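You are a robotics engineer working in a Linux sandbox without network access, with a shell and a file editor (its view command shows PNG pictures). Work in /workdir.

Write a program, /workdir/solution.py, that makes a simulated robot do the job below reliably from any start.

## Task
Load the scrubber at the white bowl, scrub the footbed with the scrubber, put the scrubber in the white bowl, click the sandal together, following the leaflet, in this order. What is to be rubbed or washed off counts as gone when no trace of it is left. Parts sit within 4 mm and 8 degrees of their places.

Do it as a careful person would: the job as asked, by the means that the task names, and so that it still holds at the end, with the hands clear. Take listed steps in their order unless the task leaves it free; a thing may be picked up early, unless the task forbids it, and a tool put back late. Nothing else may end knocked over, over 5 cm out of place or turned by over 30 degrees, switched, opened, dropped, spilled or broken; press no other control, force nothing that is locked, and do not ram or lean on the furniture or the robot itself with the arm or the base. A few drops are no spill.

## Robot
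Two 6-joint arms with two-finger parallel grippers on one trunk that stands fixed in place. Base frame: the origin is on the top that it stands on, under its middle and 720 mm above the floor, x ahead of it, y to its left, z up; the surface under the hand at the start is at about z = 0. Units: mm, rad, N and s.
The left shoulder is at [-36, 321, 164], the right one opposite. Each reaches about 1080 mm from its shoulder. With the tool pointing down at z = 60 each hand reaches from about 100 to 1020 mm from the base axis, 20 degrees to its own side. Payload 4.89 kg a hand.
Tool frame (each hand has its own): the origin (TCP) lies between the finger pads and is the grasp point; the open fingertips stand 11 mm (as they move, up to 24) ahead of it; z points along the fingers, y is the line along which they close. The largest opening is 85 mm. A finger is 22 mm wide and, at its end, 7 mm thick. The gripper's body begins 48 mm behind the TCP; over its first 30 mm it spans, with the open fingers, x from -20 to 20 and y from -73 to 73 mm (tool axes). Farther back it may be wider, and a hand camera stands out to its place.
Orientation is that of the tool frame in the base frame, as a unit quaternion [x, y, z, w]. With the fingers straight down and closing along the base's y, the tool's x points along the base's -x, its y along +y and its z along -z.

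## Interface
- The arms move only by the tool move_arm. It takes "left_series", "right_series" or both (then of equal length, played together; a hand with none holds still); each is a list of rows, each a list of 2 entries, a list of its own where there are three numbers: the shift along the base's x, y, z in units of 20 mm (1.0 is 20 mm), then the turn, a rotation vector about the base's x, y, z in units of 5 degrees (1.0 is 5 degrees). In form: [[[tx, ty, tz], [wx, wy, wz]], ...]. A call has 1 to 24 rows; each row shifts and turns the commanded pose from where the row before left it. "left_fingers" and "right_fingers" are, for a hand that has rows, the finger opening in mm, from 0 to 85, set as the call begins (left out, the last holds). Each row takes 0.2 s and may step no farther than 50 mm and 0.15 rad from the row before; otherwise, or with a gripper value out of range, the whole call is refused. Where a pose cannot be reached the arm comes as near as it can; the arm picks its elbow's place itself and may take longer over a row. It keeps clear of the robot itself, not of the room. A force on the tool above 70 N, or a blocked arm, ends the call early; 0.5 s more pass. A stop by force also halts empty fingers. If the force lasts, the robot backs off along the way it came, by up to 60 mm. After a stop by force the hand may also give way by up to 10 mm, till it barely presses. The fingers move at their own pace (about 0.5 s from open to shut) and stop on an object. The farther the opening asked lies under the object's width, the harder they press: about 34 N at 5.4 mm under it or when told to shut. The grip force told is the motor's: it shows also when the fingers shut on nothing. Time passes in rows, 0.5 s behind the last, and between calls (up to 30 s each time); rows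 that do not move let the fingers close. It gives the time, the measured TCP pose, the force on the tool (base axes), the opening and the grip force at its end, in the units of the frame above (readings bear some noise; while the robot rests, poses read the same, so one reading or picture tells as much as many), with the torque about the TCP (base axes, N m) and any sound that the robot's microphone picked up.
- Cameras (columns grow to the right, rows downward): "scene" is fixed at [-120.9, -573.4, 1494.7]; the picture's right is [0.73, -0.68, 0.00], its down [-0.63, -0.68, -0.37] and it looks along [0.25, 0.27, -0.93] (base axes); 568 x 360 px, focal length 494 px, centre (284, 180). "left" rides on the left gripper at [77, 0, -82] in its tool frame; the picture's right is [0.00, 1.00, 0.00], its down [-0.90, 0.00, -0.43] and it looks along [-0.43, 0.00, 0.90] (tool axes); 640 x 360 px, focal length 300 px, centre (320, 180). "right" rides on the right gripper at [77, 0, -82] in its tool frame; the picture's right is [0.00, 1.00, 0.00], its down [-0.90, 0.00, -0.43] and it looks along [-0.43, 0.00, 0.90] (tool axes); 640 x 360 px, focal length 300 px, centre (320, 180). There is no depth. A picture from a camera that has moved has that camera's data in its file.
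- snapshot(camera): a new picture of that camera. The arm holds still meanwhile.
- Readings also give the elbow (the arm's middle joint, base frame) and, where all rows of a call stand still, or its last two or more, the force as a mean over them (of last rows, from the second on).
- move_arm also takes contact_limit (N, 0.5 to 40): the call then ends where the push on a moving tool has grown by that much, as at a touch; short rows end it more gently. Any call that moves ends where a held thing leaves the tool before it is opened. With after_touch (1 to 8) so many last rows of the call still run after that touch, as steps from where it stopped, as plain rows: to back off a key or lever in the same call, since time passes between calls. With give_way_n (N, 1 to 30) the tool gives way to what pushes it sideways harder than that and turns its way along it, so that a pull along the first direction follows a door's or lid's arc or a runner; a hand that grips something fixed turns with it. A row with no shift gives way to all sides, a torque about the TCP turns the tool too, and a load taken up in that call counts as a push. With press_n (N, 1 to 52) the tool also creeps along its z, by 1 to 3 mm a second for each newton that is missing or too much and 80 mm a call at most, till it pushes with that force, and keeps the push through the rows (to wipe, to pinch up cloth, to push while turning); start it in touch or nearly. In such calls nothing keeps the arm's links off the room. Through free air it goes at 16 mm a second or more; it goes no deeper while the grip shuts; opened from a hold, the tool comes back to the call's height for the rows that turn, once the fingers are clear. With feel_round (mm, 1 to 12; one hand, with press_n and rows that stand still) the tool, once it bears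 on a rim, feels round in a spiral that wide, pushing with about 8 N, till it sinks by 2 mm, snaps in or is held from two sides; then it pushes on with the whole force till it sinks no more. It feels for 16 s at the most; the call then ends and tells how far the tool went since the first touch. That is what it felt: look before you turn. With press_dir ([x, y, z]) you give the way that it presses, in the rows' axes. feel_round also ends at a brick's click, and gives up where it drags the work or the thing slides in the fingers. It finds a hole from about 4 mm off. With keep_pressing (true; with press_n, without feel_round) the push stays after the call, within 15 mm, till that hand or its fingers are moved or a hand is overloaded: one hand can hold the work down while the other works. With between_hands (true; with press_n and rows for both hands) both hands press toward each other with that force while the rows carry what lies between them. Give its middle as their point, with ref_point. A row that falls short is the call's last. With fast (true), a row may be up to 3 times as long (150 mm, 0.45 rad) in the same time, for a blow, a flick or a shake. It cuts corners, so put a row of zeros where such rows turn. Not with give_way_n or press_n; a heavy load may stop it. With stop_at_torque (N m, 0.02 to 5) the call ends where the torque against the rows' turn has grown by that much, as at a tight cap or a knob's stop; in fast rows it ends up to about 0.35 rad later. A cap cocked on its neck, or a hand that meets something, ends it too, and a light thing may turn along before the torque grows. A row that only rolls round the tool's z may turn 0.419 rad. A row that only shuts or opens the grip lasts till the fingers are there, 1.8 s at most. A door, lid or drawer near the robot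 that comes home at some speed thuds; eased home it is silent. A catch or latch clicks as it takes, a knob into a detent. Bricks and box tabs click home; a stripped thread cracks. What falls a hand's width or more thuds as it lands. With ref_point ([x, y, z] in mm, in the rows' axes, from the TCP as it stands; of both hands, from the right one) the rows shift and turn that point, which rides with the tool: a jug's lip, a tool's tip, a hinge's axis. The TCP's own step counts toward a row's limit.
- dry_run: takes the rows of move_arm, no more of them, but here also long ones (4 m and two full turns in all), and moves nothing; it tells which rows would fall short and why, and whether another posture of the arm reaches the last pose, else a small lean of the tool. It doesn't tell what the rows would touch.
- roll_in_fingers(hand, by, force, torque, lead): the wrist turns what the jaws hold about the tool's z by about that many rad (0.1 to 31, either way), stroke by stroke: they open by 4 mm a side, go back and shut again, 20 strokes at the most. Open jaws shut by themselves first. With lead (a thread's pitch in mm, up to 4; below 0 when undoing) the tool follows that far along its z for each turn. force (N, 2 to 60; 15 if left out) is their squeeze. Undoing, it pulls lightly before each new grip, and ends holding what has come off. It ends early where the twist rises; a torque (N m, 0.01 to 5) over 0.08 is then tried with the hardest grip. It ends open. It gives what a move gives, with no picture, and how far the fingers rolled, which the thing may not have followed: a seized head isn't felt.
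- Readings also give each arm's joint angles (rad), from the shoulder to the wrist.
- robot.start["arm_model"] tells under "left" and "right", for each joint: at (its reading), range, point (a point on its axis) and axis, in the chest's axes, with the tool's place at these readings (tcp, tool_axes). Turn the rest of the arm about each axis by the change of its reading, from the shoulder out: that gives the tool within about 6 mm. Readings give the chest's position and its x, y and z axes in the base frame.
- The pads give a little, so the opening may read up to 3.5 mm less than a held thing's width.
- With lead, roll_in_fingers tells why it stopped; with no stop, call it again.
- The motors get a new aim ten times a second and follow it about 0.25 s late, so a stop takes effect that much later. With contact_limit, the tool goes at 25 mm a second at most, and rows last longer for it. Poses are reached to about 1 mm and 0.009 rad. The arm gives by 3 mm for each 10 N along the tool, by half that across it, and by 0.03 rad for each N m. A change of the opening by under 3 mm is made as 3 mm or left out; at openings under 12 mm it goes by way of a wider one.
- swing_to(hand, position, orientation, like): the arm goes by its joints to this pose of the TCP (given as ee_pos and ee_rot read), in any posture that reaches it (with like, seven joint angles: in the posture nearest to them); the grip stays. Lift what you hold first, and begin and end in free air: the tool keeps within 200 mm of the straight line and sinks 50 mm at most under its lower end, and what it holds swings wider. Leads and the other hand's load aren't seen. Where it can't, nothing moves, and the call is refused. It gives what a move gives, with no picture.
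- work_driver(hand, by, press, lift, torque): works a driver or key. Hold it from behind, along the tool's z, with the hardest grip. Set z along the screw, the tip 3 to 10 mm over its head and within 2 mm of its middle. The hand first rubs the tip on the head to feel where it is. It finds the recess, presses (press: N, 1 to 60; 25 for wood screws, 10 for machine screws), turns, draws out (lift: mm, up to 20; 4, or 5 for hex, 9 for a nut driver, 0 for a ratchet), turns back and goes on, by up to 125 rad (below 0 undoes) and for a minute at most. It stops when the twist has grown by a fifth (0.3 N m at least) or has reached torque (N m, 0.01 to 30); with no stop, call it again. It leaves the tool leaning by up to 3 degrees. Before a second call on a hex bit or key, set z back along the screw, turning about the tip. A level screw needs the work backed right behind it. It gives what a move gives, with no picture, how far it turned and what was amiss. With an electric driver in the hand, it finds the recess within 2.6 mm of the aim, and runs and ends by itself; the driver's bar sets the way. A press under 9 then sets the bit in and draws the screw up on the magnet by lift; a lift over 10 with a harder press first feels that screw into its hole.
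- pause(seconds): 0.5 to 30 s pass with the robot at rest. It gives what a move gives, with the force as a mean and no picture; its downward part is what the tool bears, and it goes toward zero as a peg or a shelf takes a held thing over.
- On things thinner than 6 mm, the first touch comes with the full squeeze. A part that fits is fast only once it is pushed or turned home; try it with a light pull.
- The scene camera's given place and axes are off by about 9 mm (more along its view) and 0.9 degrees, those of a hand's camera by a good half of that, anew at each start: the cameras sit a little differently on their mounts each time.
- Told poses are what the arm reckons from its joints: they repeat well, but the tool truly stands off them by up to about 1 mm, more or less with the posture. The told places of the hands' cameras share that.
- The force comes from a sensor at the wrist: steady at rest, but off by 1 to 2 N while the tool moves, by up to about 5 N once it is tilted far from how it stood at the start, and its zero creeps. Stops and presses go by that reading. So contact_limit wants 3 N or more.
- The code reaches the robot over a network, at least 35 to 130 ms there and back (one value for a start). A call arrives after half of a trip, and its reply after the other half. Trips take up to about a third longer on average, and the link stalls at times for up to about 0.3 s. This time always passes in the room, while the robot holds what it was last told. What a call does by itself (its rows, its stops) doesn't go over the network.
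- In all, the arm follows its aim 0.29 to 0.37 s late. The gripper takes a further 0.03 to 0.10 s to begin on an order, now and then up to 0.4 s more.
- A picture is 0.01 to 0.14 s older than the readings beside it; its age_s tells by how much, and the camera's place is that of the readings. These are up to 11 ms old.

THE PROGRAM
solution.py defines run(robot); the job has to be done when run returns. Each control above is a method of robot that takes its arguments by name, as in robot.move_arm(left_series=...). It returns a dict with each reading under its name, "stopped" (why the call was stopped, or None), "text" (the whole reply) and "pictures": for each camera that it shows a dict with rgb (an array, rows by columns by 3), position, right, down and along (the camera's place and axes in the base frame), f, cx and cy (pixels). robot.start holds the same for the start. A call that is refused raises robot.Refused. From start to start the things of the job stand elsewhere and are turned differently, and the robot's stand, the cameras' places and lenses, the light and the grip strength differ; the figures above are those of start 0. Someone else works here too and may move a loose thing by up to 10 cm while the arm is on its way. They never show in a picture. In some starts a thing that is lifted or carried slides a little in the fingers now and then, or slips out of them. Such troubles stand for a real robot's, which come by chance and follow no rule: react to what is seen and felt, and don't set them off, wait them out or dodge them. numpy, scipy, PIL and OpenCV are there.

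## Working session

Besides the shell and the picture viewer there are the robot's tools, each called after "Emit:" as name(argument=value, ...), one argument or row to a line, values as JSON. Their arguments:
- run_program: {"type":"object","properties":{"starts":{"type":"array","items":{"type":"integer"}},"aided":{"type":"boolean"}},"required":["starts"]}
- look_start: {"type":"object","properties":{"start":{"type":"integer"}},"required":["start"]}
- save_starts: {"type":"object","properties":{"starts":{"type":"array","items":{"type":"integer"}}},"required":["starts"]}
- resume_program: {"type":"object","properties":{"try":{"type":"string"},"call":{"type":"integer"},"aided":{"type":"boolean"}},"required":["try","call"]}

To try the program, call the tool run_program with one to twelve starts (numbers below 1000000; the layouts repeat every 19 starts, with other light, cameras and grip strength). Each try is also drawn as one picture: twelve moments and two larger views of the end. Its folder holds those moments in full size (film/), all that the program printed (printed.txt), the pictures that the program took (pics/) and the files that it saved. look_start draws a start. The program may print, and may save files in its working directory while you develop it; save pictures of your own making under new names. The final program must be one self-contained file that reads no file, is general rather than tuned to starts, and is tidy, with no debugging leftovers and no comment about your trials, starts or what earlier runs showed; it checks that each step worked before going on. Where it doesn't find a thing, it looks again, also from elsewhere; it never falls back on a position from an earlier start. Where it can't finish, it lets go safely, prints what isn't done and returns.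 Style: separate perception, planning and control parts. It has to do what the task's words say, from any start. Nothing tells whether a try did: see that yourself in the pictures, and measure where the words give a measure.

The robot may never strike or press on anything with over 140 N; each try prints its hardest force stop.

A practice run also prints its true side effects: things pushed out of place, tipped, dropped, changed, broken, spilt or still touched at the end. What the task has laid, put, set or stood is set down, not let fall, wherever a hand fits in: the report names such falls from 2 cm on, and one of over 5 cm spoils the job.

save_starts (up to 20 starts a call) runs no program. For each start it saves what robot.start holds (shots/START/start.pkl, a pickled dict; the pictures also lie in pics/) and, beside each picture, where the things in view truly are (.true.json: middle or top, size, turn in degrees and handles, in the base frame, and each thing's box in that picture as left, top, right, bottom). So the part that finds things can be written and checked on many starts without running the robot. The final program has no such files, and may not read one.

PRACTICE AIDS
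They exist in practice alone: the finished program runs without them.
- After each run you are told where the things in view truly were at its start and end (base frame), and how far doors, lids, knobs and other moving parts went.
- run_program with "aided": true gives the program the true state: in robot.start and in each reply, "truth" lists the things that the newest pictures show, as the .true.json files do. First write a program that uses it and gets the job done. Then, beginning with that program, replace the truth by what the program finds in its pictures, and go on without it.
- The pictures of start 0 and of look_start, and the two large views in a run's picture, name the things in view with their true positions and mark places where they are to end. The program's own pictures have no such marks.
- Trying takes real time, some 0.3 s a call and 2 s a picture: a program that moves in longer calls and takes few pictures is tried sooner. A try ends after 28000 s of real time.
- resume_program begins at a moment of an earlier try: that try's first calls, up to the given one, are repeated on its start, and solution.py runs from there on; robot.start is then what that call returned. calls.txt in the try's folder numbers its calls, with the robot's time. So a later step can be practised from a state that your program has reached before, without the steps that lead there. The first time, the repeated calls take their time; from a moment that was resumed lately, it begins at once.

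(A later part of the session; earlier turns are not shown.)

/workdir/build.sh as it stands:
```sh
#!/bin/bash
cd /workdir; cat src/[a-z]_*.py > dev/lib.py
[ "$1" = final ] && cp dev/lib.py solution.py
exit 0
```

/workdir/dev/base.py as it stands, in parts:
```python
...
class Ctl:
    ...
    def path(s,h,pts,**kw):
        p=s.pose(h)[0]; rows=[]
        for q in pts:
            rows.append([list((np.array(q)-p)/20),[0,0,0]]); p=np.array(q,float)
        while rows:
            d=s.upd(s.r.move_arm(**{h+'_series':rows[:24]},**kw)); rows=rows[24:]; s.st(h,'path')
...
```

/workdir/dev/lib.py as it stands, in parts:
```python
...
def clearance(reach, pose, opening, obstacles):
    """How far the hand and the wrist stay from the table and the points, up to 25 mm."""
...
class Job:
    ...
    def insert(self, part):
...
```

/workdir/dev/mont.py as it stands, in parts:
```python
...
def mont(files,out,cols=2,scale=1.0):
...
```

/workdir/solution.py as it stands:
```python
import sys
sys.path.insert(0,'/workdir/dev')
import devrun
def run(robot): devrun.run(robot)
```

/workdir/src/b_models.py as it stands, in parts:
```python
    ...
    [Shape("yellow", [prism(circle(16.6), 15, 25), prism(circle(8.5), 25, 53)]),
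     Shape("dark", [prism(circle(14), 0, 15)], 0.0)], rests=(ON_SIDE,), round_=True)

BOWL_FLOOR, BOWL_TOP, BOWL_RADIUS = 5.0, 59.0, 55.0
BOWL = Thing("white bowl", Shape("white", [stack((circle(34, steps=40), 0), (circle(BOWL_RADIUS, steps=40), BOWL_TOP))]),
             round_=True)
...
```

```bash
cd /workdir; cat src/f_job.py
```

```text
PARKED = {"left": hand_pose((330, 280, 420)), "right": hand_pose((120, -220, 700))}

# The first look round: for each picture the spot on the table, the distance, the yaw and the slant.
SURVEY = {
    "right": [((380, -390), 340, 0, 0), ((380, -370), 300, -90, 20), ((390, -350), 300, 0, 30),
              ((400, -330), 300, 45, 40), ((370, -340), 300, 100, 15), ((280, -90), 330, 90, 25),
              ((270, -70), 330, 0, 5)],
    "left": [((290, 200), 380, 0, 5), ((300, 170), 330, -60, 30), ((280, -80), 350, 0, 5),
             ((380, -200), 300, -150, 15), ((340, -300), 300, -90, 35), ((340, -300), 320, 0, 15),
             ((340, -280), 300, 80, 10)],
}
PADS, STRAPS = (GREEN_PAD, ORANGE_PAD, BLUE_PAD), (NARROW_STRAP, WIDE_STRAP)

# For each part: how deep it engages, and the push that takes it home.
FITTING = {GREEN_PAD: (10, 7), ORANGE_PAD: (10, 7), BLUE_PAD: (10, 7), FOOTBED: (8, 25),
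           NARROW_STRAP: (8, 26), WIDE_STRAP: (8, 26), BUCKLE: (6, 26)}


def trace(*words):
    pass


class Job:
    """The steps of the job, each checked and tried again where it fails."""

    def __init__(self, robot):
        self.arms = {side: Arm(robot, side) for side in ("left", "right")}
        self.arm = self.arms["left"]
        self.scene = Scene()

    def steps(self):
        mounts = [(f"click the {part.name} in", functools.partial(self.mount, part))
                  for part in (*PADS, FOOTBED, *STRAPS, BUCKLE)]
        return [("look round", self.survey), ("load the scrubber and scrub the footbed", self.clean),
                ("put the scrubber in the white bowl", self.put_scrubber_away), *mounts]

    def attempt(self, step):
        for _ in range(7):
            try:
                return step()
            except Setback as setback:
                print("Trying again:", setback)
                self.back_off()
        raise Unfinished

    # --- Moving about -----------------------------------------------------------------

    def use(self, side):
        """Parks the other arm, so that this one has the table to itself."""
        if self.arm.side != side:
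            self.travel(at_height(self.arm.pose, max(self.arm.pose[2, 3], 260)))
            self.arm.move(self.arm.reach.between(self.arm.pose, PARKED[self.arm.side]), FULL_OPENING)
            self.arm = self.arms[side]

    def travel(self, end, fingers=None):
        arm, scene = self.arm, self.scene
        load = carry(arm.in_hand, arm.load.skin[::3]) if arm.load else None
        obstacles = np.vstack([scene.obstacles(arm.load), [(0, 0, 50)]])
        arm.move(route(arm.reach, arm.pose, end, max(arm.opening, fingers or 0), obstacles, load), fingers)

    def back_off(self):
        if self.arm.pose[2, 3] < 160:
            self.arm.call(straight(self.arm.pose, raised(self.arm.pose, 45)))

    # --- Looking ----------------------------------------------------------------------

    def look_round(self, side):
        self.use(side)
        views = []
        for spot, distance, yaw, slant in SURVEY[side]:
            end = viewpoint((*spot, 10), distance, yaw, slant)
            if self.arm.pose[2, 3] < 160 or self.arm.load:
                self.travel(end)
            self.arm.move(self.arm.reach.between(self.arm.pose, end), None if self.arm.load else FULL_OPENING)
            views.append(self.arm.look())
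        return views

    def survey(self):
        scene, views, spots = self.scene, {}, []
        for side in ("right", "left"):
            views[side] = self.look_round(side)
            spots.append(calibrate(self.arm.camera, views[side]))
        scene.clutter = standing_clutter(np.vstack(spots))
        scene.find(CUP, views["right"], ((200, 480), (-720, -200)))
        for thing in (SOLE, FOOTBED, *PADS, *STRAPS, BUCKLE, BOWL, SCRUBBER):
            scene.find(thing, views["left" if thing in (BOWL, SCRUBBER) else "right"])
        self.known(FOOTBED)
        lying = scene.poses[FOOTBED]
        scene.poses[BOARD] = shift(*lying[:2, 3], 0) @ turn(Z, bearing(lying[:3, 0])) @ BOARD_IN_FOOTBED
        loose = scene.obstacles(CUP, BOARD)[len(scene.clutter):]
        scene.clutter = scene.clutter[KDTree(loose).query(scene.clutter)[0] > 12]

    def known(self, thing):
        if thing not in self.scene.poses:
            self.look_for(thing)
        return self.scene.poses[thing]

    def look_for(self, thing):
        """Finds a thing that is not where it was: first near that place, then on the whole table."""
        arm, scene = self.arm, self.scene
        if thing in scene.poses:
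            spot = carry(scene.poses[thing], thing.middle) * (1, 1, 0)
            views = []
            for end in itertools.islice(filter(arm.can_reach, viewpoints(arm.reach, spot, 340, scene.obstacles())), 4):
                self.travel(end, None if arm.load else FULL_OPENING)
                views.append(arm.look())
            if views and scene.find(thing, views, [(at - 160, at + 160) for at in spot[:2]]):
                return
        for side in [arm.side] + [side for side in self.arms if side != arm.side and not arm.load]:
            if scene.find(thing, self.look_round(side)):
                return
        raise Setback(f"the {thing.name} is not to be seen")

    def confirm(self, thing, views, leeway=RESTING):
        """Checks that a thing is still about where it was, and finds it again if not."""
        if not self.scene.follow(thing, views, leeway):
            print(f"The {thing.name} is not where it was.")
            self.look_for(thing)
            return False
        return True

    def look_with_load(self):
        """Takes a picture and corrects from it how the load sits in the hand."""
        arm = self.arm
        view = arm.look()
        fit = fit_in_hand(arm.load, [view], arm.in_hand)
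        trace("in hand", arm.load.name, fit, arm.in_hand)
        if is_clear(fit, 0.45):
            arm.in_hand = fit.pose
            view.held = arm.load, arm.in_hand
        return view

    # --- Taking and putting -----------------------------------------------------------

    def choose(self, thing, options, goals, sides, there):
        """The best transfer that an arm can carry out, or None."""
        for side in sides:
            arm, answers = self.arms[side], {}
            found = transfers(arm.reach, thing, self.scene.poses[thing], options, goals,
                              self.scene.obstacles(thing), there)
            if found:
                self.use(side)
            for transfer in found[:40]:
                for tool in (transfer.pose @ transfer.grip.tool, transfer.goal @ transfer.grip.tool):
                    key = tool.round(1).tobytes()
                    if key not in answers:
                        answers[key] = arm.can_reach(tool)
                    if not answers[key]:
                        break
                else:
                    return transfer
        return None

    def take(self, thing, transfer):
        """Takes the thing; returns False if it turns out to have been moved."""
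        arm, scene, grip = self.arm, self.scene, transfer.grip
        as_planned = inverse(scene.poses[thing]) @ transfer.pose
        self.travel(shift(APPROACH * transfer.approach) @ transfer.pose @ grip.tool, grip.width + grip.slack)
        if not self.confirm(thing, [arm.look()]) or gap(scene.poses[thing] @ as_planned, transfer.pose)[0] > 4:
            return False
        pose = min(variants(thing, scene.poses[thing]), key=lambda variant: gap(variant, transfer.pose)[1])
        tool = pose @ grip.tool
        arm.line(shift(45 * transfer.approach) @ tool)
        if arm.feel(tool) and gap(arm.pose, tool)[0] > 2:
            arm.line(shift(APPROACH * transfer.approach) @ tool)
            self.confirm(thing, [arm.look()])
            raise Setback(f"the fingers met something above the {thing.name}")
        arm.set_fingers(max(0, grip.width - SQUEEZE))
        trace("grip", thing.name, arm.opening, arm.squeeze, arm.force)
        if arm.squeeze < 5 or arm.opening > grip.width + 3:
            arm.set_fingers(grip.width + grip.slack)
            arm.line(shift(APPROACH * transfer.approach) @ tool)
            self.confirm(thing, [arm.look()])
            raise Setback(f"the fingers did not close well on the {thing.name}")
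        arm.load, arm.grip, arm.in_hand = thing, grip, inverse(arm.pose) @ pose
        arm.in_hand = shift(0, inverse(grip.tool)[1, 3] - arm.in_hand[1, 3], 0) @ arm.in_hand
        arm.line(raised(arm.pose, 10), 5.0)
        arm.line(raised(arm.pose, 35), 20.0)
        self.look_with_load()
        return True

    def fetch(self, thing, plan_goals, sides):
        """Ends with the thing in a hand that can bring it to a goal; lays it ready first if need be."""
        for _ in range(5):
            if self.arm.load is thing:
                return
            self.known(thing)
            goals, there = plan_goals()
            transfer = self.choose(thing, FINAL_GRIPS[thing], goals, sides, there)
            if transfer:
                self.take(thing, transfer)
            else:
                self.lay_ready(thing, sides)
        if self.arm.load is not thing:
            raise Setback(f"the {thing.name} could not be taken")

    def lay_ready(self, thing, sides):
        """Stands a thing that lies badly on a free part of the board."""
        scene = self.scene
        there = scene.obstacles(thing)
        transfer = self.choose(thing, HELPING_GRIPS[thing], free_places(thing, scene.poses[BOARD], there), sides, there)
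        if transfer is None:
            self.look_for(thing)
            raise Setback(f"there is no way to take the {thing.name}")
        if self.take(thing, transfer):
            self.set_down(transfer.goal)

    def set_down(self, goal):
        arm, thing = self.arm, self.arm.load
        self.travel(raised(goal, 30) @ inverse(arm.in_hand))
        self.look_with_load()
        tool = goal @ inverse(arm.in_hand)
        arm.line(raised(tool, 12))
        arm.feel(raised(tool, -6), 3.0)
        trace("set down", thing.name, arm.pose[2, 3] - tool[2, 3], arm.force)
        self.scene.place(thing, at_height(arm.pose @ arm.in_hand, goal[2, 3]))
        arm.let_go()
        away = unit(Z - 2 * arm.pose[:3, 2])
        arm.line(shift(15 * away) @ arm.pose, 8.0)
        arm.line(shift(50 * away) @ arm.pose)

    # --- Scrubbing --------------------------------------------------------------------

    def upright_tools(self, place):
        """The tool poses that hold the scrubber upright at a place, the easiest first."""
        arm, obstacles = self.arm, self.scene.obstacles(SCRUBBER)
        tools = [shift(place) @ turn(Z, yaw) @ inverse(arm.in_hand) for yaw in range(0, 360, 15)]
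        costs = [arm.reach.strain(tool) + gap(tool, arm.pose)[1] / 200 for tool in tools]
        return [tools[k] for k in np.argsort(costs)
                if costs[k] < NO_WAY and clearance(arm.reach, tool := tools[k], arm.grip.width + 9, obstacles) > 0.3]

    def over_bowl(self):
        """Brings the scrubber over the bowl; returns the pose at which it stands on the bowl's floor."""
        arm, scene = self.arm, self.scene
        for _ in range(3):
            floor = np.r_[self.known(BOWL)[:2, 3], BOWL_FLOOR]
            tool = next(filter(arm.can_reach, self.upright_tools(floor)), None)
            if tool is None:
                break
            goal = tool @ arm.in_hand
            self.travel(shift(-45 * unit(tool[:3, 0] * (1, 1, 0)) + 125 * Z) @ tool)
            if self.confirm(BOWL, [self.look_with_load()], (4, 4, 0.7, 0.02, 0.02, 0.02)):
                return pose_of(goal, np.r_[scene.poses[BOWL][:2, 3], BOWL_FLOOR])
        raise Setback("the scrubber cannot be brought to the bowl")

    def load_scrubber(self):
        arm = self.arm
        tool = self.over_bowl() @ inverse(arm.in_hand)
        arm.line(raised(tool, 75))
        arm.line(raised(tool, 18), 15.0)
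        arm.feel(raised(tool, -4), 3.0)
        if arm.pose[2, 3] > tool[2, 3] + 8:
            raise Setback("the scrubber did not reach the bottom of the bowl")
        arm.move([arm.pose] * 5)
        arm.line(raised(tool, 45), 10.0)
        arm.move([arm.pose] * 5)
        arm.line(raised(tool, 75), 15.0)

    def scrubbing_poses(self):
        """Upright scrubber poses at the footbed's far end, the better the more its strokes follow the jaws."""
        footbed = self.scene.poses[FOOTBED]
        level = pose_of(turn(Z, bearing(footbed[:3, 0])), carry(footbed, (SCRUB_END, 0, FOOTBED_TOP)))
        return [(abs(off) / 20, level @ turn(Z, yaw + off)) for yaw in (0, 180) for off in (0, 10, -10, 20, -20)]

    def scrub(self, start, end):
        """One pass of crosswise strokes along the footbed."""
        arm, scene = self.arm, self.scene
        nominal = inverse(arm.grip.tool)
        goals = sorted(self.scrubbing_poses(), key=lambda goal: goal[0] + arm.reach.strain(goal[1] @ arm.grip.tool))
        goal = next((goal for _, goal in goals if arm.can_reach(goal @ inverse(nominal))), None)
        if goal is None:
            raise Setback("the footbed is out of reach")

        def tool_at(point):
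            return pose_of(goal, carry(scene.poses[FOOTBED], point)) @ inverse(arm.in_hand)

        points = strokes(start, end)
        self.travel(raised(tool_at((0, 0, FOOTBED_TOP)), 110))
        if not self.confirm(FOOTBED, [self.look_with_load()]):
            raise Setback("the footbed was moved")
        first = tool_at(points[0])
        self.travel(raised(first, 14))
        if not arm.feel(raised(first, -8), 3.0):
            raise Setback("the scrubber did not touch the footbed")
        trace("touch", arm.pose[2, 3] - first[2, 3])
        for k in range(0, len(points), 24):
            arm.move([at_height(tool_at(point), arm.pose[2, 3]) for point in points[k:k + 24]],
                     press_n=5, press_dir=[0, 0, -1])
            trace("scrub", arm.pose[:3, 3], arm.force)
        arm.line(raised(arm.pose, 40), 15.0)

    def clean(self):
        def goals():
            return self.scrubbing_poses(), self.scene.obstacles(SCRUBBER)

        self.fetch(SCRUBBER, goals, ["left"])
        for way in (1, -1):
            self.load_scrubber()
            self.scrub(-way * SCRUB_END, way * SCRUB_END)
            footbed = self.scene.poses[FOOTBED]
            for x in (50, -50):
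                self.travel(viewpoint(carry(footbed, (x, 0, FOOTBED_TOP)) + (0, -30, 0), 230, -90, 15))
                trace("dirt", self.arm.look())

    def put_scrubber_away(self):
        self.set_down(self.over_bowl())

    # --- Assembly ---------------------------------------------------------------------

    def seats(self, part):
        seat = self.known(SOLE) @ SEATS[part][0]
        return [seat @ alike for alike in part.alike if alike[2, 2] > 0]

    def mount(self, part):
        scene = self.scene

        def goals():
            seats, there = self.seats(part), scene.obstacles(part)
            return [(0.0, seat) for seat in seats], there[np.linalg.norm(there - seats[0][:3, 3], axis=1) > 75]

        if part is NARROW_STRAP and not self.arm.load and tilt_of(self.known(WIDE_STRAP)) > 45:
            self.lay_ready(WIDE_STRAP, ["right", "left"])
        self.fetch(part, goals, ["left", "right"] if part is FOOTBED else ["right", "left"])
        self.insert(part)

    def seat_tool(self, part):
        """The tool pose that has the held part in its seat."""
        arm = self.arm
        tools = [seat @ inverse(arm.in_hand) for seat in self.seats(part)]
        return min(tools, key=lambda tool: arm.reach.strain(tool) + gap(tool, arm.pose)[1] / 100)

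    def insert(self, part):
        arm, scene = self.arm, self.scene
        depth, push = FITTING[part]
        views = []
        for along in (55, -55):
            tool = self.seat_tool(part)
            self.travel(shift(along * unit(tool[:3, 1] * (1, 1, 0))) @ raised(tool, 65))
            views.append(self.look_with_load())
        before = scene.poses[SOLE]
        if not self.confirm(SOLE, views, FLAT):
            raise Setback("the sole was moved")
        trace("sole", before, scene.poses[SOLE])
        self.travel(raised(self.seat_tool(part), depth + 14))
        view = self.look_with_load()
        before = scene.poses[SOLE]
        trace("sole near", scene.follow(SOLE, views + [view], FLAT), before, scene.poses[SOLE])
        tool = self.seat_tool(part)
        arm.line(raised(tool, depth + 4), 5.0)
        arm.snapped = False
        arm.feel(raised(tool, -3))
        trace("felt", arm.pose[:3, 3] - tool[:3, 3], arm.force, arm.snapped)
        arm.press(push, 8)
        trace("pressed", arm.pose[:3, 3] - tool[:3, 3], arm.force, arm.snapped)
        arm.feel(raised(arm.pose, 0.01))
        if arm.pose[2, 3] - tool[2, 3] > 2.5:
            raise Setback(f"the {part.name} did not go home")
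        scene.place(part, tool @ arm.in_hand)
        scene.mounted.append(part)
        arm.let_go()
        arm.line(raised(arm.pose, 15), 8.0)
        arm.line(raised(arm.pose, 60))
        trace("after", arm.look())


def run(robot):
    job = Job(robot)
    steps = job.steps()
    try:
        while steps:
            job.attempt(steps[0][1])
            print("Done:", steps.pop(0)[0])
    except Unfinished:
        print("Not done:", "; ".join(name for name, _ in steps))
```

```bash
cd /workdir; ./build.sh; ls v | tail -40; ls runs; ls runs/013*; cat dev/data.py dev/mont.py
```

```text
a.png
b.png
c.png
002_start3
003_start3
004_start3
005_start3
006_start3
007_start3
008_start3
009_start9
010_start3
011_start0
012_start1
012_start2
012_start3
012_start4
012_start5
012_start6
012_start7
012_start8
012_start9
013_start15
calls.txt
film
film.png
pics
printed.txt
solution.py
import pickle,sys,glob,time,os
sys.path.insert(0,'/workdir/dev')
from lib import *
from mont import mont
def load(s,recal=False):
    V=pickle.load(open(sorted(glob.glob(f'/workdir/runs/01[1-4]_start{s}/views.pkl'))[-1],'rb'))
    cams={h:Camera() for h in('left','right')}; W=[]
    for v in V:
        if v['tag']=='gripper': continue
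        w=View(cams[v['hand']],v['pic'],v['opening']); w.tag=v['tag']; w.hand=v['hand']; W.append(w)
    f=f'/workdir/dev/cal_{s}.pkl'
    if recal or not os.path.exists(f):
        pts={h:calibrate(cams[h],[w for w in W if w.hand==h and w.tag=='survey']) for h in cams}
        pickle.dump({h:(cams[h].correction,cams[h].grey,pts[h]) for h in cams},open(f,'wb'))
    C=pickle.load(open(f,'rb'))
    for h in cams: cams[h].correction,cams[h].grey,cams[h].pts=C[h]
    return W,V[-1]['truth'],cams
def draw(view,shapes,pose,clear=None,s=3,pad=12,reach=3,size=None):
    clear=view.clear() if clear is None else clear
    px=view.project(carry(pose,shapes[0].corners)); lo=np.maximum(px.min(0)-pad,0).astype(int); hi=np.minimum(px.max(0)+pad,[640,360]).astype(int)
    if (hi-lo).min()<5: return np.zeros((10,10,3),np.uint8)
    if size: s=min(size[0]/(hi-lo)[0],size[1]/(hi-lo)[1])
    im=cv2.resize((255*(view.rgb[lo[1]:hi[1],lo[0]:hi[0],::-1]/255)**.7).astype(np.uint8),None,fx=s,fy=s,interpolation=cv2.INTER_CUBIC)
    for sh in shapes:
        P,p,n=outline(view,sh,pose,clear)
        if not len(p): continue
        o,w=find_edges(view,sh.look,p,n,reach)
        for a,b,c,d in zip(p,n,o,w):
            q=lambda z:tuple(int(k) for k in ((z-lo+.5)*s-.5).round())
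            if d>.3: cv2.line(im,q(a),q(a+b*c),(0,255,0),1)
            cv2.circle(im,q(a),1,(0,0,255) if d>.3 else (255,0,255),-1)
    return im
TN={GREEN_PAD:'green ball pad',ORANGE_PAD:'orange arch pad',BLUE_PAD:'blue heel pad',NARROW_STRAP:'narrow strap',WIDE_STRAP:'wide strap',BUCKLE:'silver buckle',FOOTBED:'footbed',SOLE:'black sandal sole',SCRUBBER:'scrubber',BOWL:'white bowl'}
import sys,cv2,numpy as np
def mont(files,out,cols=2,scale=1.0):
    ims=[cv2.imread(f) if isinstance(f,str) else f for f in files]
    ims=[cv2.resize(i,None,fx=scale,fy=scale,interpolation=cv2.INTER_CUBIC if scale>1 else cv2.INTER_AREA) if scale!=1 else i for i in ims]
    h=max(i.shape[0] for i in ims); w=max(i.shape[1] for i in ims)
    rows=(len(ims)+cols-1)//cols
    M=np.zeros((rows*h,cols*w,3),np.uint8)
    for k,i in enumerate(ims):
        M[k//cols*h:k//cols*h+i.shape[0],k%cols*w:k%cols*w+i.shape[1]]=i
    cv2.imwrite(out,M)
if __name__=='__main__':
    mont(sys.argv[4:],sys.argv[1],int(sys.argv[2]),float(sys.argv[3]))
```

View /workdir/start0/pics/000_scene.png

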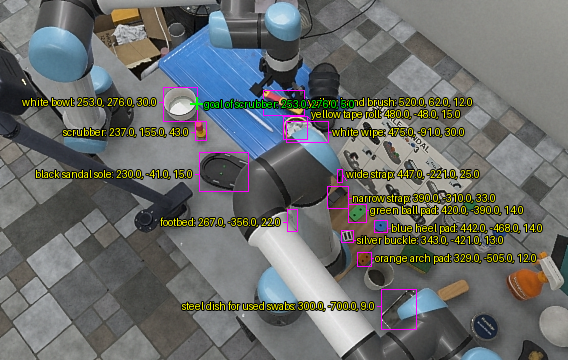

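Emit:
run_program(
  starts=[3],
  aided=true,
)

```text
start 3: the program ran to its end; ended at 92 s after 67 calls; force stops 0; side effects: scrubber is still touched; picture: runs/014_start3/film.png
truly, at the start (base frame, mm): scrubber middle [237.0, 172.0, 43.0], turned -71.0 degrees; footbed middle [267.0, -356.0, 22.0], turned -90.0 degrees; black sandal sole middle [221.0, -54.0, 15.0], turned -41.0 degrees; blue heel pad middle [422.0, -465.0, 14.0], turned -90.0 degrees; orange arch pad middle [359.0, -503.0, 13.0], turned -6.0 degrees; green ball pad middle [420.0, -390.0, 14.0], turned -90.0 degrees; wide strap middle [390.0, -235.0, 42.0], turned -90.0 degrees; narrow strap middle [390.0, -310.0, 33.0], turned -90.0 degrees; silver buckle middle [355.0, -422.0, 13.0], turned -49.0 degrees; green screw cap middle [620.0, -610.0, 165.0], turned -90.0 degrees; sandal leaflet middle [590.0, -390.0, 120.0], turned -90.0 degrees; cream brush cup middle [310.0, -570.0, 48.0], turned -90.0 degrees; shoe soap bottle middle [620.0, -610.0, 85.0], turned -90.0 degrees; sponge middle [450.0, -610.0, 16.0]; blue screw cap middle [630.0, -720.0, 145.0], turned -90.0 degrees; white wipe middle [475.0, -91.0, 30.0], its own corners [[470.0, -13.0, 26.0], [408.0, -155.0, 2.0], [522.0, -179.0, 0.0], [494.0, -19.0, 24.0]], 58% lying open
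truly, at the end (base frame, mm): scrubber middle [237.0, 172.0, 133.0], turned -71.0 degrees; white bowl middle [309.0, 303.0, 30.0], turned -98.0 degrees; footbed middle [267.0, -356.0, 22.0], turned -90.0 degrees; bowl top [309.0, 303.0, 5.0], turned -98.0 degrees; black sandal sole middle [221.0, -54.0, 15.0], turned -41.0 degrees; blue heel pad middle [422.0, -465.0, 14.0], turned -90.0 degrees; orange arch pad middle [359.0, -503.0, 13.0], turned -6.0 degrees; green ball pad middle [420.0, -390.0, 14.0], turned -90.0 degrees; wide strap middle [390.0, -235.0, 42.0], turned -90.0 degrees; narrow strap middle [390.0, -310.0, 33.0], turned -90.0 degrees; silver buckle middle [355.0, -422.0, 13.0], turned -49.0 degrees; pale blue toothbrush middle [415.0, 91.0, 7.0], turned 95.0 degrees; yellow hand brush middle [520.0, 62.0, 12.0], turned -73.0 degrees; yellow tape roll middle [480.0, -48.0, 15.0], turned -50.0 degrees; white wipe middle [475.0, -91.0, 30.0], its own corners [[470.0, -13.0, 26.0], [408.0, -155.0, 2.0], [522.0, -179.0, 0.0], [494.0, -19.0, 24.0]], 58% lying open; steel pump dish middle [630.0, 242.0, 95.0], slid to -0.0 (shut 0.0, open 6.0)
truly, parts that move: steel pump dish slides from 0 (shut) to 6 (open) mm: -0 at the start, -0 to -0 on the way, -0 at the end
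Trying again: the scrubber cannot be brought to the bowl
Trying again: the scrubber cannot be brought to the bowl
Trying again: the scrubber cannot be brought to the bowl
Trying again: the scrubber cannot be brought to the bowl
Trying again: the scrubber cannot be brought to the bowl
Trying again: the scrubber cannot be brought to the bowl
Trying again: the scrubber cannot be brought to the bowl
Not done: load the scrubber and scrub the footbed; put the scrubber in the white bowl; click the green pad in; click the orange pad in; click the blue pad in; click the footbed in; click the narrow strap in; click the wide strap in; click the buckle in
```

```bash
cd /workdir; cat runs/014_start3/log.txt; cat > dev/rep.py <<'E'
import pickle,sys,glob
sys.path.insert(0,'/workdir/dev')
import numpy as np
def load(n,s=None):
    d=sorted(glob.glob(f'/workdir/runs/{int(n):03d}_start{"*" if s is None else s}'))[0]
    return pickle.load(open(d+'/replies.pkl','rb'))
if __name__=='__main__':
    n,_,s=sys.argv[1].partition(':')
    st,log=load(n,s or None)
    for k in range(int(sys.argv[2]),min(len(log),int(sys.argv[3]))+1):
        name,kw,d=log[k-1]
        side='left' if 'left_series' in kw else 'right'
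        if name=='move_arm':
            print(k,name,len(kw[side+'_series']),{a:b for a,b in kw.items() if 'series' not in a},d[side+'_ee_pos'],'F',d[side+'_contact_force'],'w',d[side+'_grip_width'],d[side+'_gripper_force'],d['stopped'])
        elif name=='dry_run': print(k,name,d['text'][:400])
        else: print(k,name)
E
python3 dev/rep.py 14 50 67
```

```text
 46/13  find cup True [sup 0.74 n270 (310.7 -570.1 4.6 | -0.0 0.0 9.5)] 
 46/13  find sole True [sup 0.86 n1040 (221.5 -53.2 -0.0 | -0.0 -0.0 -40.8)] 
 46/13  find footbed True [sup 0.85 n991 (267.3 -355.6 16.6 | 1.7 0.0 -90.1)] 
 46/13  find green pad True [sup 0.98 n375 (420.3 -389.6 8.7 | -0.0 -0.6 90.0)] 
 46/13  find orange pad True [sup 1.00 n222 (359.1 -499.3 9.0 | 27.8 3.7 -6.0)] 
 46/13  find blue pad True [sup 0.96 n257 (422.3 -464.8 8.7 | -0.8 0.1 0.7)] 
 46/13  find narrow strap True [sup 0.90 n647 (390.2 -309.4 7.7 | 0.4 -0.7 89.9)] 
 46/13  find wide strap True [sup 0.90 n754 (390.2 -234.7 8.4 | 0.1 -0.1 89.9)] 
 46/13  find buckle True [sup 0.95 n442 (355.2 -421.5 8.5 | 0.4 -0.7 131.2)] 
 46/13  find white bowl True [sup 0.66 n255 (310.4 303.1 -5.7 | -0.0 0.0 0.3)] 
 46/13  find scrubber True [sup 0.76 n225 (236.5 171.3 -0.3 | 0.0 -0.1 11.1)] 
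 46/13  PRINT Done: look round
 59/14  follow scrubber True [sup 0.82 n146 (238.1 171.8 -0.5 | -0.1 -0.5 10.6)] moved 1.8 0.6
 62/14  grip scrubber 24.3 18.7 [0.1, 0.0, 2.4]
 66/15  in hand scrubber [sup 0.51 n133 (42.7 0.4 57.6 | -179.9 -38.6 -179.7)] (43.8 0.0 55.9 | 179.9 -40.1 -180.0)
 66/15  PRINT Trying again: the scrubber cannot be brought to the bowl
 67/15  PRINT Trying again: the scrubber cannot be brought to the bowl
 67/15  PRINT Trying again: the scrubber cannot be brought to the bowl
 67/15  PRINT Trying again: the scrubber cannot be brought to the bowl
 67/15  PRINT Trying again: the scrubber cannot be brought to the bowl
 67/15  PRINT Trying again: the scrubber cannot be brought to the bowl
 67/15  PRINT Trying again: the scrubber cannot be brought to the bowl
 67/15  PRINT Not done: load the scrubber and scrub the footbed; put the scrubber in the white bowl; click the green pad in; click the orange pad in; click the blue pad in; click the footbed in; click the narrow strap in; click the wide strap in; click the buckle in
 67/15  real 140.7 cpu 15.2
50 dry_run left hand would fall short: row 15 (row 15: the arm would meet the robot's body; short by 20.0 mm and 0.0 rad; no clear posture reaches the last pose from here; it does with the tool turned by [-0.227, 0.017, -0.14] rad about the base axes)
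51 dry_run left hand would fall short: row 14, 15 (row 14: the arm would meet the robot's body; short by 12.0 mm and 0.0 rad; another posture of the arm reaches the last pose)
52 dry_run left hand would fall short: row 12, 13 (row 12: the arm would meet the robot's body; short by 75.0 mm and 0.0 rad; another posture of the arm reaches the last pose)
53 dry_run left hand would fall short: row 17, 18 (row 17: the arm would meet the robot's body; short by 57.0 mm and 0.0 rad; another posture of the arm reaches the last pose)
54 dry_run left hand would fall short: row 16, 17 (row 16: the arm would meet the robot's body; short by 11.0 mm and 0.0 rad; no clear posture reaches the last pose from here; it does with the tool turned by [-0.192, 0.017, -0.175] rad about the base axes)
55 dry_run every row is in reach
56 dry_run every row is in reach
57 move_arm 14 {'left_fingers': 40.6} [210.8, 166.4, 136.0] F [-0.2, -0.3, 1.8] w 41.2 0.0 None
58 move_arm 1 {} [210.9, 166.1, 136.0] F [-0.4, -0.2, 1.8] w 41.2 0.1 None
59 snapshot
60 move_arm 1 {} [219.5, 168.4, 113.5] F [-0.2, 0.0, 2.4] w 41.2 0.1 None
61 move_arm 10 {'contact_limit': 4.0} [234.6, 171.2, 71.1] F [0.1, -0.2, 2.0] w 41.2 0.0 None
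62 move_arm 3 {'left_fingers': 18.1} [234.5, 171.3, 71.2] F [0.1, 0.0, 2.4] w 24.3 18.7 None
63 move_arm 3 {} [234.5, 171.3, 81.1] F [-0.4, 0.2, 0.9] w 24.3 18.6 None
64 move_arm 2 {} [234.2, 171.8, 116.2] F [0.1, -0.1, 1.4] w 24.3 19.0 None
65 move_arm 1 {} [234.3, 171.6, 116.3] F [0.1, -0.2, 0.9] w 24.3 18.8 None
66 snapshot
67 move_arm 2 {} [234.6, 171.4, 161.2] F [-0.4, 0.1, 0.9] w 24.3 18.6 None
```

```bash
cd /workdir; python3 dev/rep.py 14 46 50; python3 - <<'E'
import sys; sys.path.insert(0,'dev')
from mont import mont
import glob
f=sorted(glob.glob('runs/014_start3/pics/*.png')); print(f)
E
```

```text
46 snapshot
47 dry_run left hand would fall short: row 19, 20 (row 19: the arm would meet the robot's body; short by 28.0 mm and 0.0 rad; another posture of the arm reaches the last pose)
48 dry_run left hand would fall short: row 17, 18 (row 17: the arm would meet the robot's body; short by 10.0 mm and 0.0 rad; another posture of the arm reaches the last pose)
49 dry_run left hand would fall short: row 13, 14 (row 13: the arm would meet the robot's body; short by 28.0 mm and 0.0 rad; another posture of the arm reaches the last pose)
50 dry_run left hand would fall short: row 15 (row 15: the arm would meet the robot's body; short by 20.0 mm and 0.0 rad; no clear posture reaches the last pose from here; it does with the tool turned by [-0.227, 0.017, -0.14] rad about the base axes)
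['runs/014_start3/pics/000_left.png', 'runs/014_start3/pics/000_right.png', 'runs/014_start3/pics/000_scene.png', 'runs/014_start3/pics/006_right.png', 'runs/014_start3/pics/010_right.png', 'runs/014_start3/pics/013_right.png', 'runs/014_start3/pics/017_right.png', 'runs/014_start3/pics/020_right.png', 'runs/014_start3/pics/024_right.png', 'runs/014_start3/pics/028_right.png', 'runs/014_start3/pics/034_left.png', 'runs/014_start3/pics/038_left.png', 'runs/014_start3/pics/042_left.png', 'runs/014_start3/pics/046_left.png', 'runs/014_start3/pics/049_left.png', 'runs/014_start3/pics/053_left.png', 'runs/014_start3/pics/057_left.png', 'runs/014_start3/pics/072_left.png', 'runs/014_start3/pics/080_left.png']
```

```bash
cd /workdir; python3 - <<'E'
import re
p='src/b_models.py'; s=open(p).read()
s=s.replace('''             round_=True)

CUP =''','''             round_=True)
BOWL.skin = BOWL.skin[(BOWL.skin[:, 2] < BOWL_TOP - 0.1) | (np.hypot(*BOWL.skin[:, :2].T) > BOWL_RADIUS - 4)]

CUP =''')
open(p,'w').write(s)
p='src/f_job.py'; s=open(p).read()
s=s.replace("clearance(arm.reach, tool := tools[k], arm.grip.width + 9, obstacles)","clearance(arm.reach, tools[k], arm.grip.width + 9, obstacles)")
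open(p,'w').write(s)
E
./build.sh
```

```text
(no output)
```

Emit:
run_program(
  starts=[3],
  aided=true,
)

```text
start 3: the program ran to its end; ended at 227 s after 253 calls; force stops 0; side effects: scrubber is still touched; picture: runs/015_start3/film.png
truly, at the start (base frame, mm): scrubber middle [237.0, 172.0, 43.0], turned -71.0 degrees; footbed middle [267.0, -356.0, 22.0], turned -90.0 degrees; black sandal sole middle [221.0, -54.0, 15.0], turned -41.0 degrees; blue heel pad middle [422.0, -465.0, 14.0], turned -90.0 degrees; orange arch pad middle [359.0, -503.0, 13.0], turned -6.0 degrees; green ball pad middle [420.0, -390.0, 14.0], turned -90.0 degrees; wide strap middle [390.0, -235.0, 42.0], turned -90.0 degrees; narrow strap middle [390.0, -310.0, 33.0], turned -90.0 degrees; silver buckle middle [355.0, -422.0, 13.0], turned -49.0 degrees; green screw cap middle [620.0, -610.0, 165.0], turned -90.0 degrees; sandal leaflet middle [590.0, -390.0, 120.0], turned -90.0 degrees; cream brush cup middle [310.0, -570.0, 48.0], turned -90.0 degrees; shoe soap bottle middle [620.0, -610.0, 85.0], turned -90.0 degrees; sponge middle [450.0, -610.0, 16.0]; blue screw cap middle [630.0, -720.0, 145.0], turned -90.0 degrees; white wipe middle [475.0, -91.0, 30.0], its own corners [[470.0, -13.0, 26.0], [408.0, -155.0, 2.0], [522.0, -179.0, 0.0], [494.0, -19.0, 24.0]], 58% lying open
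truly, at the end (base frame, mm): scrubber middle [266.0, -401.0, 137.0], turned -172.0 degrees; white bowl middle [309.0, 303.0, 30.0], turned -98.0 degrees; footbed middle [268.0, -355.0, 22.0], turned -89.0 degrees; bowl top [309.0, 303.0, 5.0], turned -98.0 degrees; black sandal sole middle [221.0, -54.0, 15.0], turned -41.0 degrees; blue heel pad middle [422.0, -465.0, 14.0], turned -90.0 degrees; orange arch pad middle [359.0, -503.0, 13.0], turned -6.0 degrees; green ball pad middle [420.0, -390.0, 14.0], turned -90.0 degrees; wide strap middle [390.0, -235.0, 42.0], turned -90.0 degrees; narrow strap middle [390.0, -310.0, 33.0], turned -90.0 degrees; silver buckle middle [355.0, -422.0, 13.0], turned -49.0 degrees; sandal board middle [335.0, -355.0, 11.0], turned -90.0 degrees; cream brush cup middle [310.0, -570.0, 48.0], turned -90.0 degrees; sponge middle [450.0, -610.0, 16.0]; steel dish for used swabs middle [300.0, -700.0, 9.0], turned -2.0 degrees; sandal leaflet middle [590.0, -390.0, 120.0], turned -90.0 degrees
truly, parts that move: steel pump dish slides from 0 (shut) to 6 (open) mm: -0 at the start, -0 to -0 on the way, -0 at the end
Trying again: the left arm did not get there (out of reach)
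Trying again: the scrubber cannot be brought to the bowl
Trying again: the scrubber cannot be brought to the bowl
Trying again: the scrubber cannot be brought to the bowl
Trying again: the scrubber cannot be brought to the bowl
Trying again: the scrubber cannot be brought to the bowl
Trying again: the scrubber cannot be brought to the bowl
Not done: load the scrubber and scrub the footbed; put the scrubber in the white bowl; click the green pad in; click the orange pad in; click the blue pad in; click the footbed in; click the narrow strap in; click the wide strap in; click the buckle in
```

```bash
cd /workdir; tail -n +13 runs/015_start3/log.txt | cut -c1-220
```

```text
 55/14  follow scrubber True [sup 0.83 n136 (237.1 171.8 -0.6 | -0.1 -0.2 7.2)] moved 0.8 0.4
 58/14  grip scrubber 24.3 19.5 [-0.2, 0.1, 1.5]
 62/15  in hand scrubber [sup 0.56 n128 (33.8 0.1 62.4 | 179.9 -29.5 -179.3)] (34.5 0.0 61.3 | 179.9 -30.2 -180.0)
 71/16  in hand scrubber [sup 0.54 n126 (34.6 0.3 64.4 | 179.8 -29.5 -179.4)] (33.8 0.1 62.4 | 179.9 -29.5 -179.3)
 71/16  follow white bowl True [sup 1.00 n68 (310.8 305.5 -5.4 | -0.0 0.0 -0.1)] moved 2.3 0.0
 74/16     ~ ['stopped in row 5 (left hand): the force on the tool changed by as much as was asked; the commanded pose now li']
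 82/17  in hand scrubber [sup 0.79 n125 (34.9 -0.0 66.9 | 179.6 -28.9 -179.3)] (34.6 0.3 64.4 | 179.8 -29.5 -179.4)
 82/17  follow footbed True [sup 0.77 n106 (266.5 -357.4 16.2 | 1.5 0.7 -90.4)] moved 2.0 0.8
 84/17     ~ ['stopped in row 5 (left hand): the force on the tool changed by as much as was asked; the commanded pose now li']
 84/17  touch -2.3
 85/17  scrub [254.7, -298.2, 100.6] [3.8, 0.2, 5.3]
 86/17  scrub [253.2, -351.3, 100.3] [4.0, 0.3, 4.4]
 87/17  scrub [251.8, -404.0, 100.5] [3.9, 0.4, 4.5]
 88/17  scrub [252.7, -454.6, 100.1] [3.7, -0.7, 4.5]
 89/17  scrub [264.4, -455.2, 100.3] [3.5, -1.2, 4.8]
 91/17     ~ ['left hand out of reach, approached as far as the arm can: row 6 (row 6: joint 3 at its end (1 is at the should']
 93/18  dirt view
 96/19  dirt view
106/20  in hand scrubber [sup 0.55 n125 (35.5 0.2 66.5 | 179.5 -29.8 -178.6)] (34.9 -0.0 66.9 | 179.6 -28.9 -179.3)
106/20  follow white bowl True [sup 0.97 n70 (309.2 301.1 -5.1 | -0.0 0.0 -0.1)] moved 4.6 0.0
109/20     ~ ['stopped in row 5 (left hand): the force on the tool changed by as much as was asked; the commanded pose now li']
117/21  in hand scrubber [sup 0.75 n126 (35.7 -0.1 66.4 | 178.7 -29.9 -177.7)] (35.5 0.2 66.5 | 179.5 -29.8 -178.6)
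117/21  follow footbed True [sup 0.78 n104 (267.1 -358.8 16.0 | 1.7 1.0 -90.0)] moved 1.6 0.6
119/21     ~ ['stopped in row 5 (left hand): the force on the tool changed by as much as was asked; the commanded pose now li']
119/21  touch 0.3
120/21  scrub [254.4, -414.0, 100.3] [3.2, -0.5, 5.0]
121/21  scrub [253.4, -361.5, 100.2] [3.5, -0.7, 4.6]
122/21  scrub [253.2, -308.1, 100.3] [3.8, -1.6, 4.6]
123/21  scrub [251.7, -257.5, 100.2] [3.2, -0.2, 3.8]
124/21  scrub [267.0, -258.2, 100.3] [4.0, -0.6, 5.3]
126/21     ~ ['left hand out of reach, approached as far as the arm can: row 7 (row 7: joint 3 at its end (1 is at the should']
126/21  PRINT Trying again: the left arm did not get there (out of reach)
127/21     ~ ['left hand out of reach, approached as far as the arm can: row 1 (row 1: joint 3 at its end (1 is at the should']
148/21  PRINT Trying again: the scrubber cannot be brought to the bowl
169/21  PRINT Trying again: the scrubber cannot be brought to the bowl
190/21  PRINT Trying again: the scrubber cannot be brought to the bowl
211/21  PRINT Trying again: the scrubber cannot be brought to the bowl
232/21  PRINT Trying again: the scrubber cannot be brought to the bowl
253/21  PRINT Trying again: the scrubber cannot be brought to the bowl
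253/21  PRINT Not done: load the scrubber and scrub the footbed; put the scrubber in the white bowl; click the green pad in; click the orange pad in; click the blue pad in; click the footbed in; click the narrow strap in
253/21  real 475.3 cpu 22.2
```

```bash
cd /workdir; python3 - <<'E'
import sys; sys.path.insert(0,'dev')
import rep
st,log=rep.load(15)
for k in (91,126,127,128,129): print(k,log[k-1][2]['text'][:700],'\n')
from mont import mont
ims=[d['pictures']['left']['rgb'][...,::-1] for n,k,d in log if n=='snapshot' and 'left' in d['pictures']][7:]
mont(ims[:6],'v/a.png',2,1.0)
E
```

```text
91 clock: 145.8
left_ee_pos: [264.4, -441.7, 154.1]
left_ee_rot: [0.701, 0.713, 0.01, -0.01]
left_contact_force: [-0.1, 0.1, 0.0]
left_moment: [0.0, 0.01, -0.02]
left_grip_width: 24.3
left_gripper_force: 19.1
left_joint angles: [1.189, 1.26, 0.0, 0.042, 1.274, 1.581, -0.367]
left_elbow: [204.0, 42.0, 294.0]
left hand out of reach, approached as far as the arm can: row 6 (row 6: joint 3 at its end (1 is at the shoulder); short by 2.0 mm and 0.14 rad)
right_ee_pos: [119.6, -220.1, 699.5]
right_ee_rot: [0.0, 1.0, 0.002, 0.0]
right_contact_force: [0.4, 0.4, -0.3]
right_moment: [-0.07, 0.08, 0.0]
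right_grip_width: 85.1
right_gripper_force: 0.1
right_joint angles: [0.579, -0.216, 0.0, 0.609, 0.394, 1 

126 clock: 205.6
left_ee_pos: [266.2, -420.5, 153.4]
left_ee_rot: [0.704, 0.709, 0.038, -0.035]
left_contact_force: [0.4, -0.1, -0.3]
left_moment: [-0.01, 0.05, 0.01]
left_grip_width: 24.3
left_gripper_force: 18.6
left_joint angles: [1.187, 1.222, 0.0, 0.106, 1.232, 1.613, -0.375]
left_elbow: [203.0, 47.2, 309.0]
left hand out of reach, approached as far as the arm can: row 7 (row 7: joint 3 at its end (1 is at the shoulder); short by 20.0 mm and 0.07 rad)
right_ee_pos: [119.6, -219.9, 699.5]
right_ee_rot: [0.0, 1.0, 0.002, 0.0]
right_contact_force: [0.2, 0.5, -0.2]
right_moment: [-0.08, 0.03, 0.0]
right_grip_width: 85.1
right_gripper_force: 0.1
right_joint angles: [0.581, -0.216, 0.0, 0.607, 0. 

127 clock: 206.6
left_ee_pos: [265.8, -418.8, 164.1]
left_ee_rot: [0.703, 0.709, 0.037, -0.034]
left_contact_force: [-0.2, 0.2, -0.2]
left_moment: [-0.04, 0.0, 0.0]
left_grip_width: 24.3
left_gripper_force: 19.3
left_joint angles: [1.187, 1.246, 0.0, 0.028, 1.182, 1.613, -0.375]
left_elbow: [204.9, 44.1, 300.1]
left hand out of reach, approached as far as the arm can: row 1 (row 1: joint 3 at its end (1 is at the shoulder); short by 12.0 mm and 0.0 rad)
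right_ee_pos: [119.7, -220.0, 699.5]
right_ee_rot: [0.0, 1.0, 0.002, 0.0]
right_contact_force: [0.6, 0.5, -0.3]
right_moment: [-0.08, 0.1, 0.0]
right_grip_width: 85.1
right_gripper_force: 0.0
right_joint angles: [0.579, -0.216, 0.0, 0.607, 0.394, 

128 left hand would fall short: row 1, 14, 15 (row 1: joint 3 at its end (1 is at the shoulder); short by 25.0 mm and 0.0 rad; no clear posture reaches the last pose from here; it does with the tool turned by [0.157, 0.192, 0.087] rad about the base axes) 

129 left hand would fall short: row 1, 17, 18 (row 1: joint 3 at its end (1 is at the shoulder); short by 25.0 mm and 0.0 rad; no clear posture reaches the last pose from here; it does with the tool turned by [0.227, -0.052, 0.122] rad about the base axes) 
```

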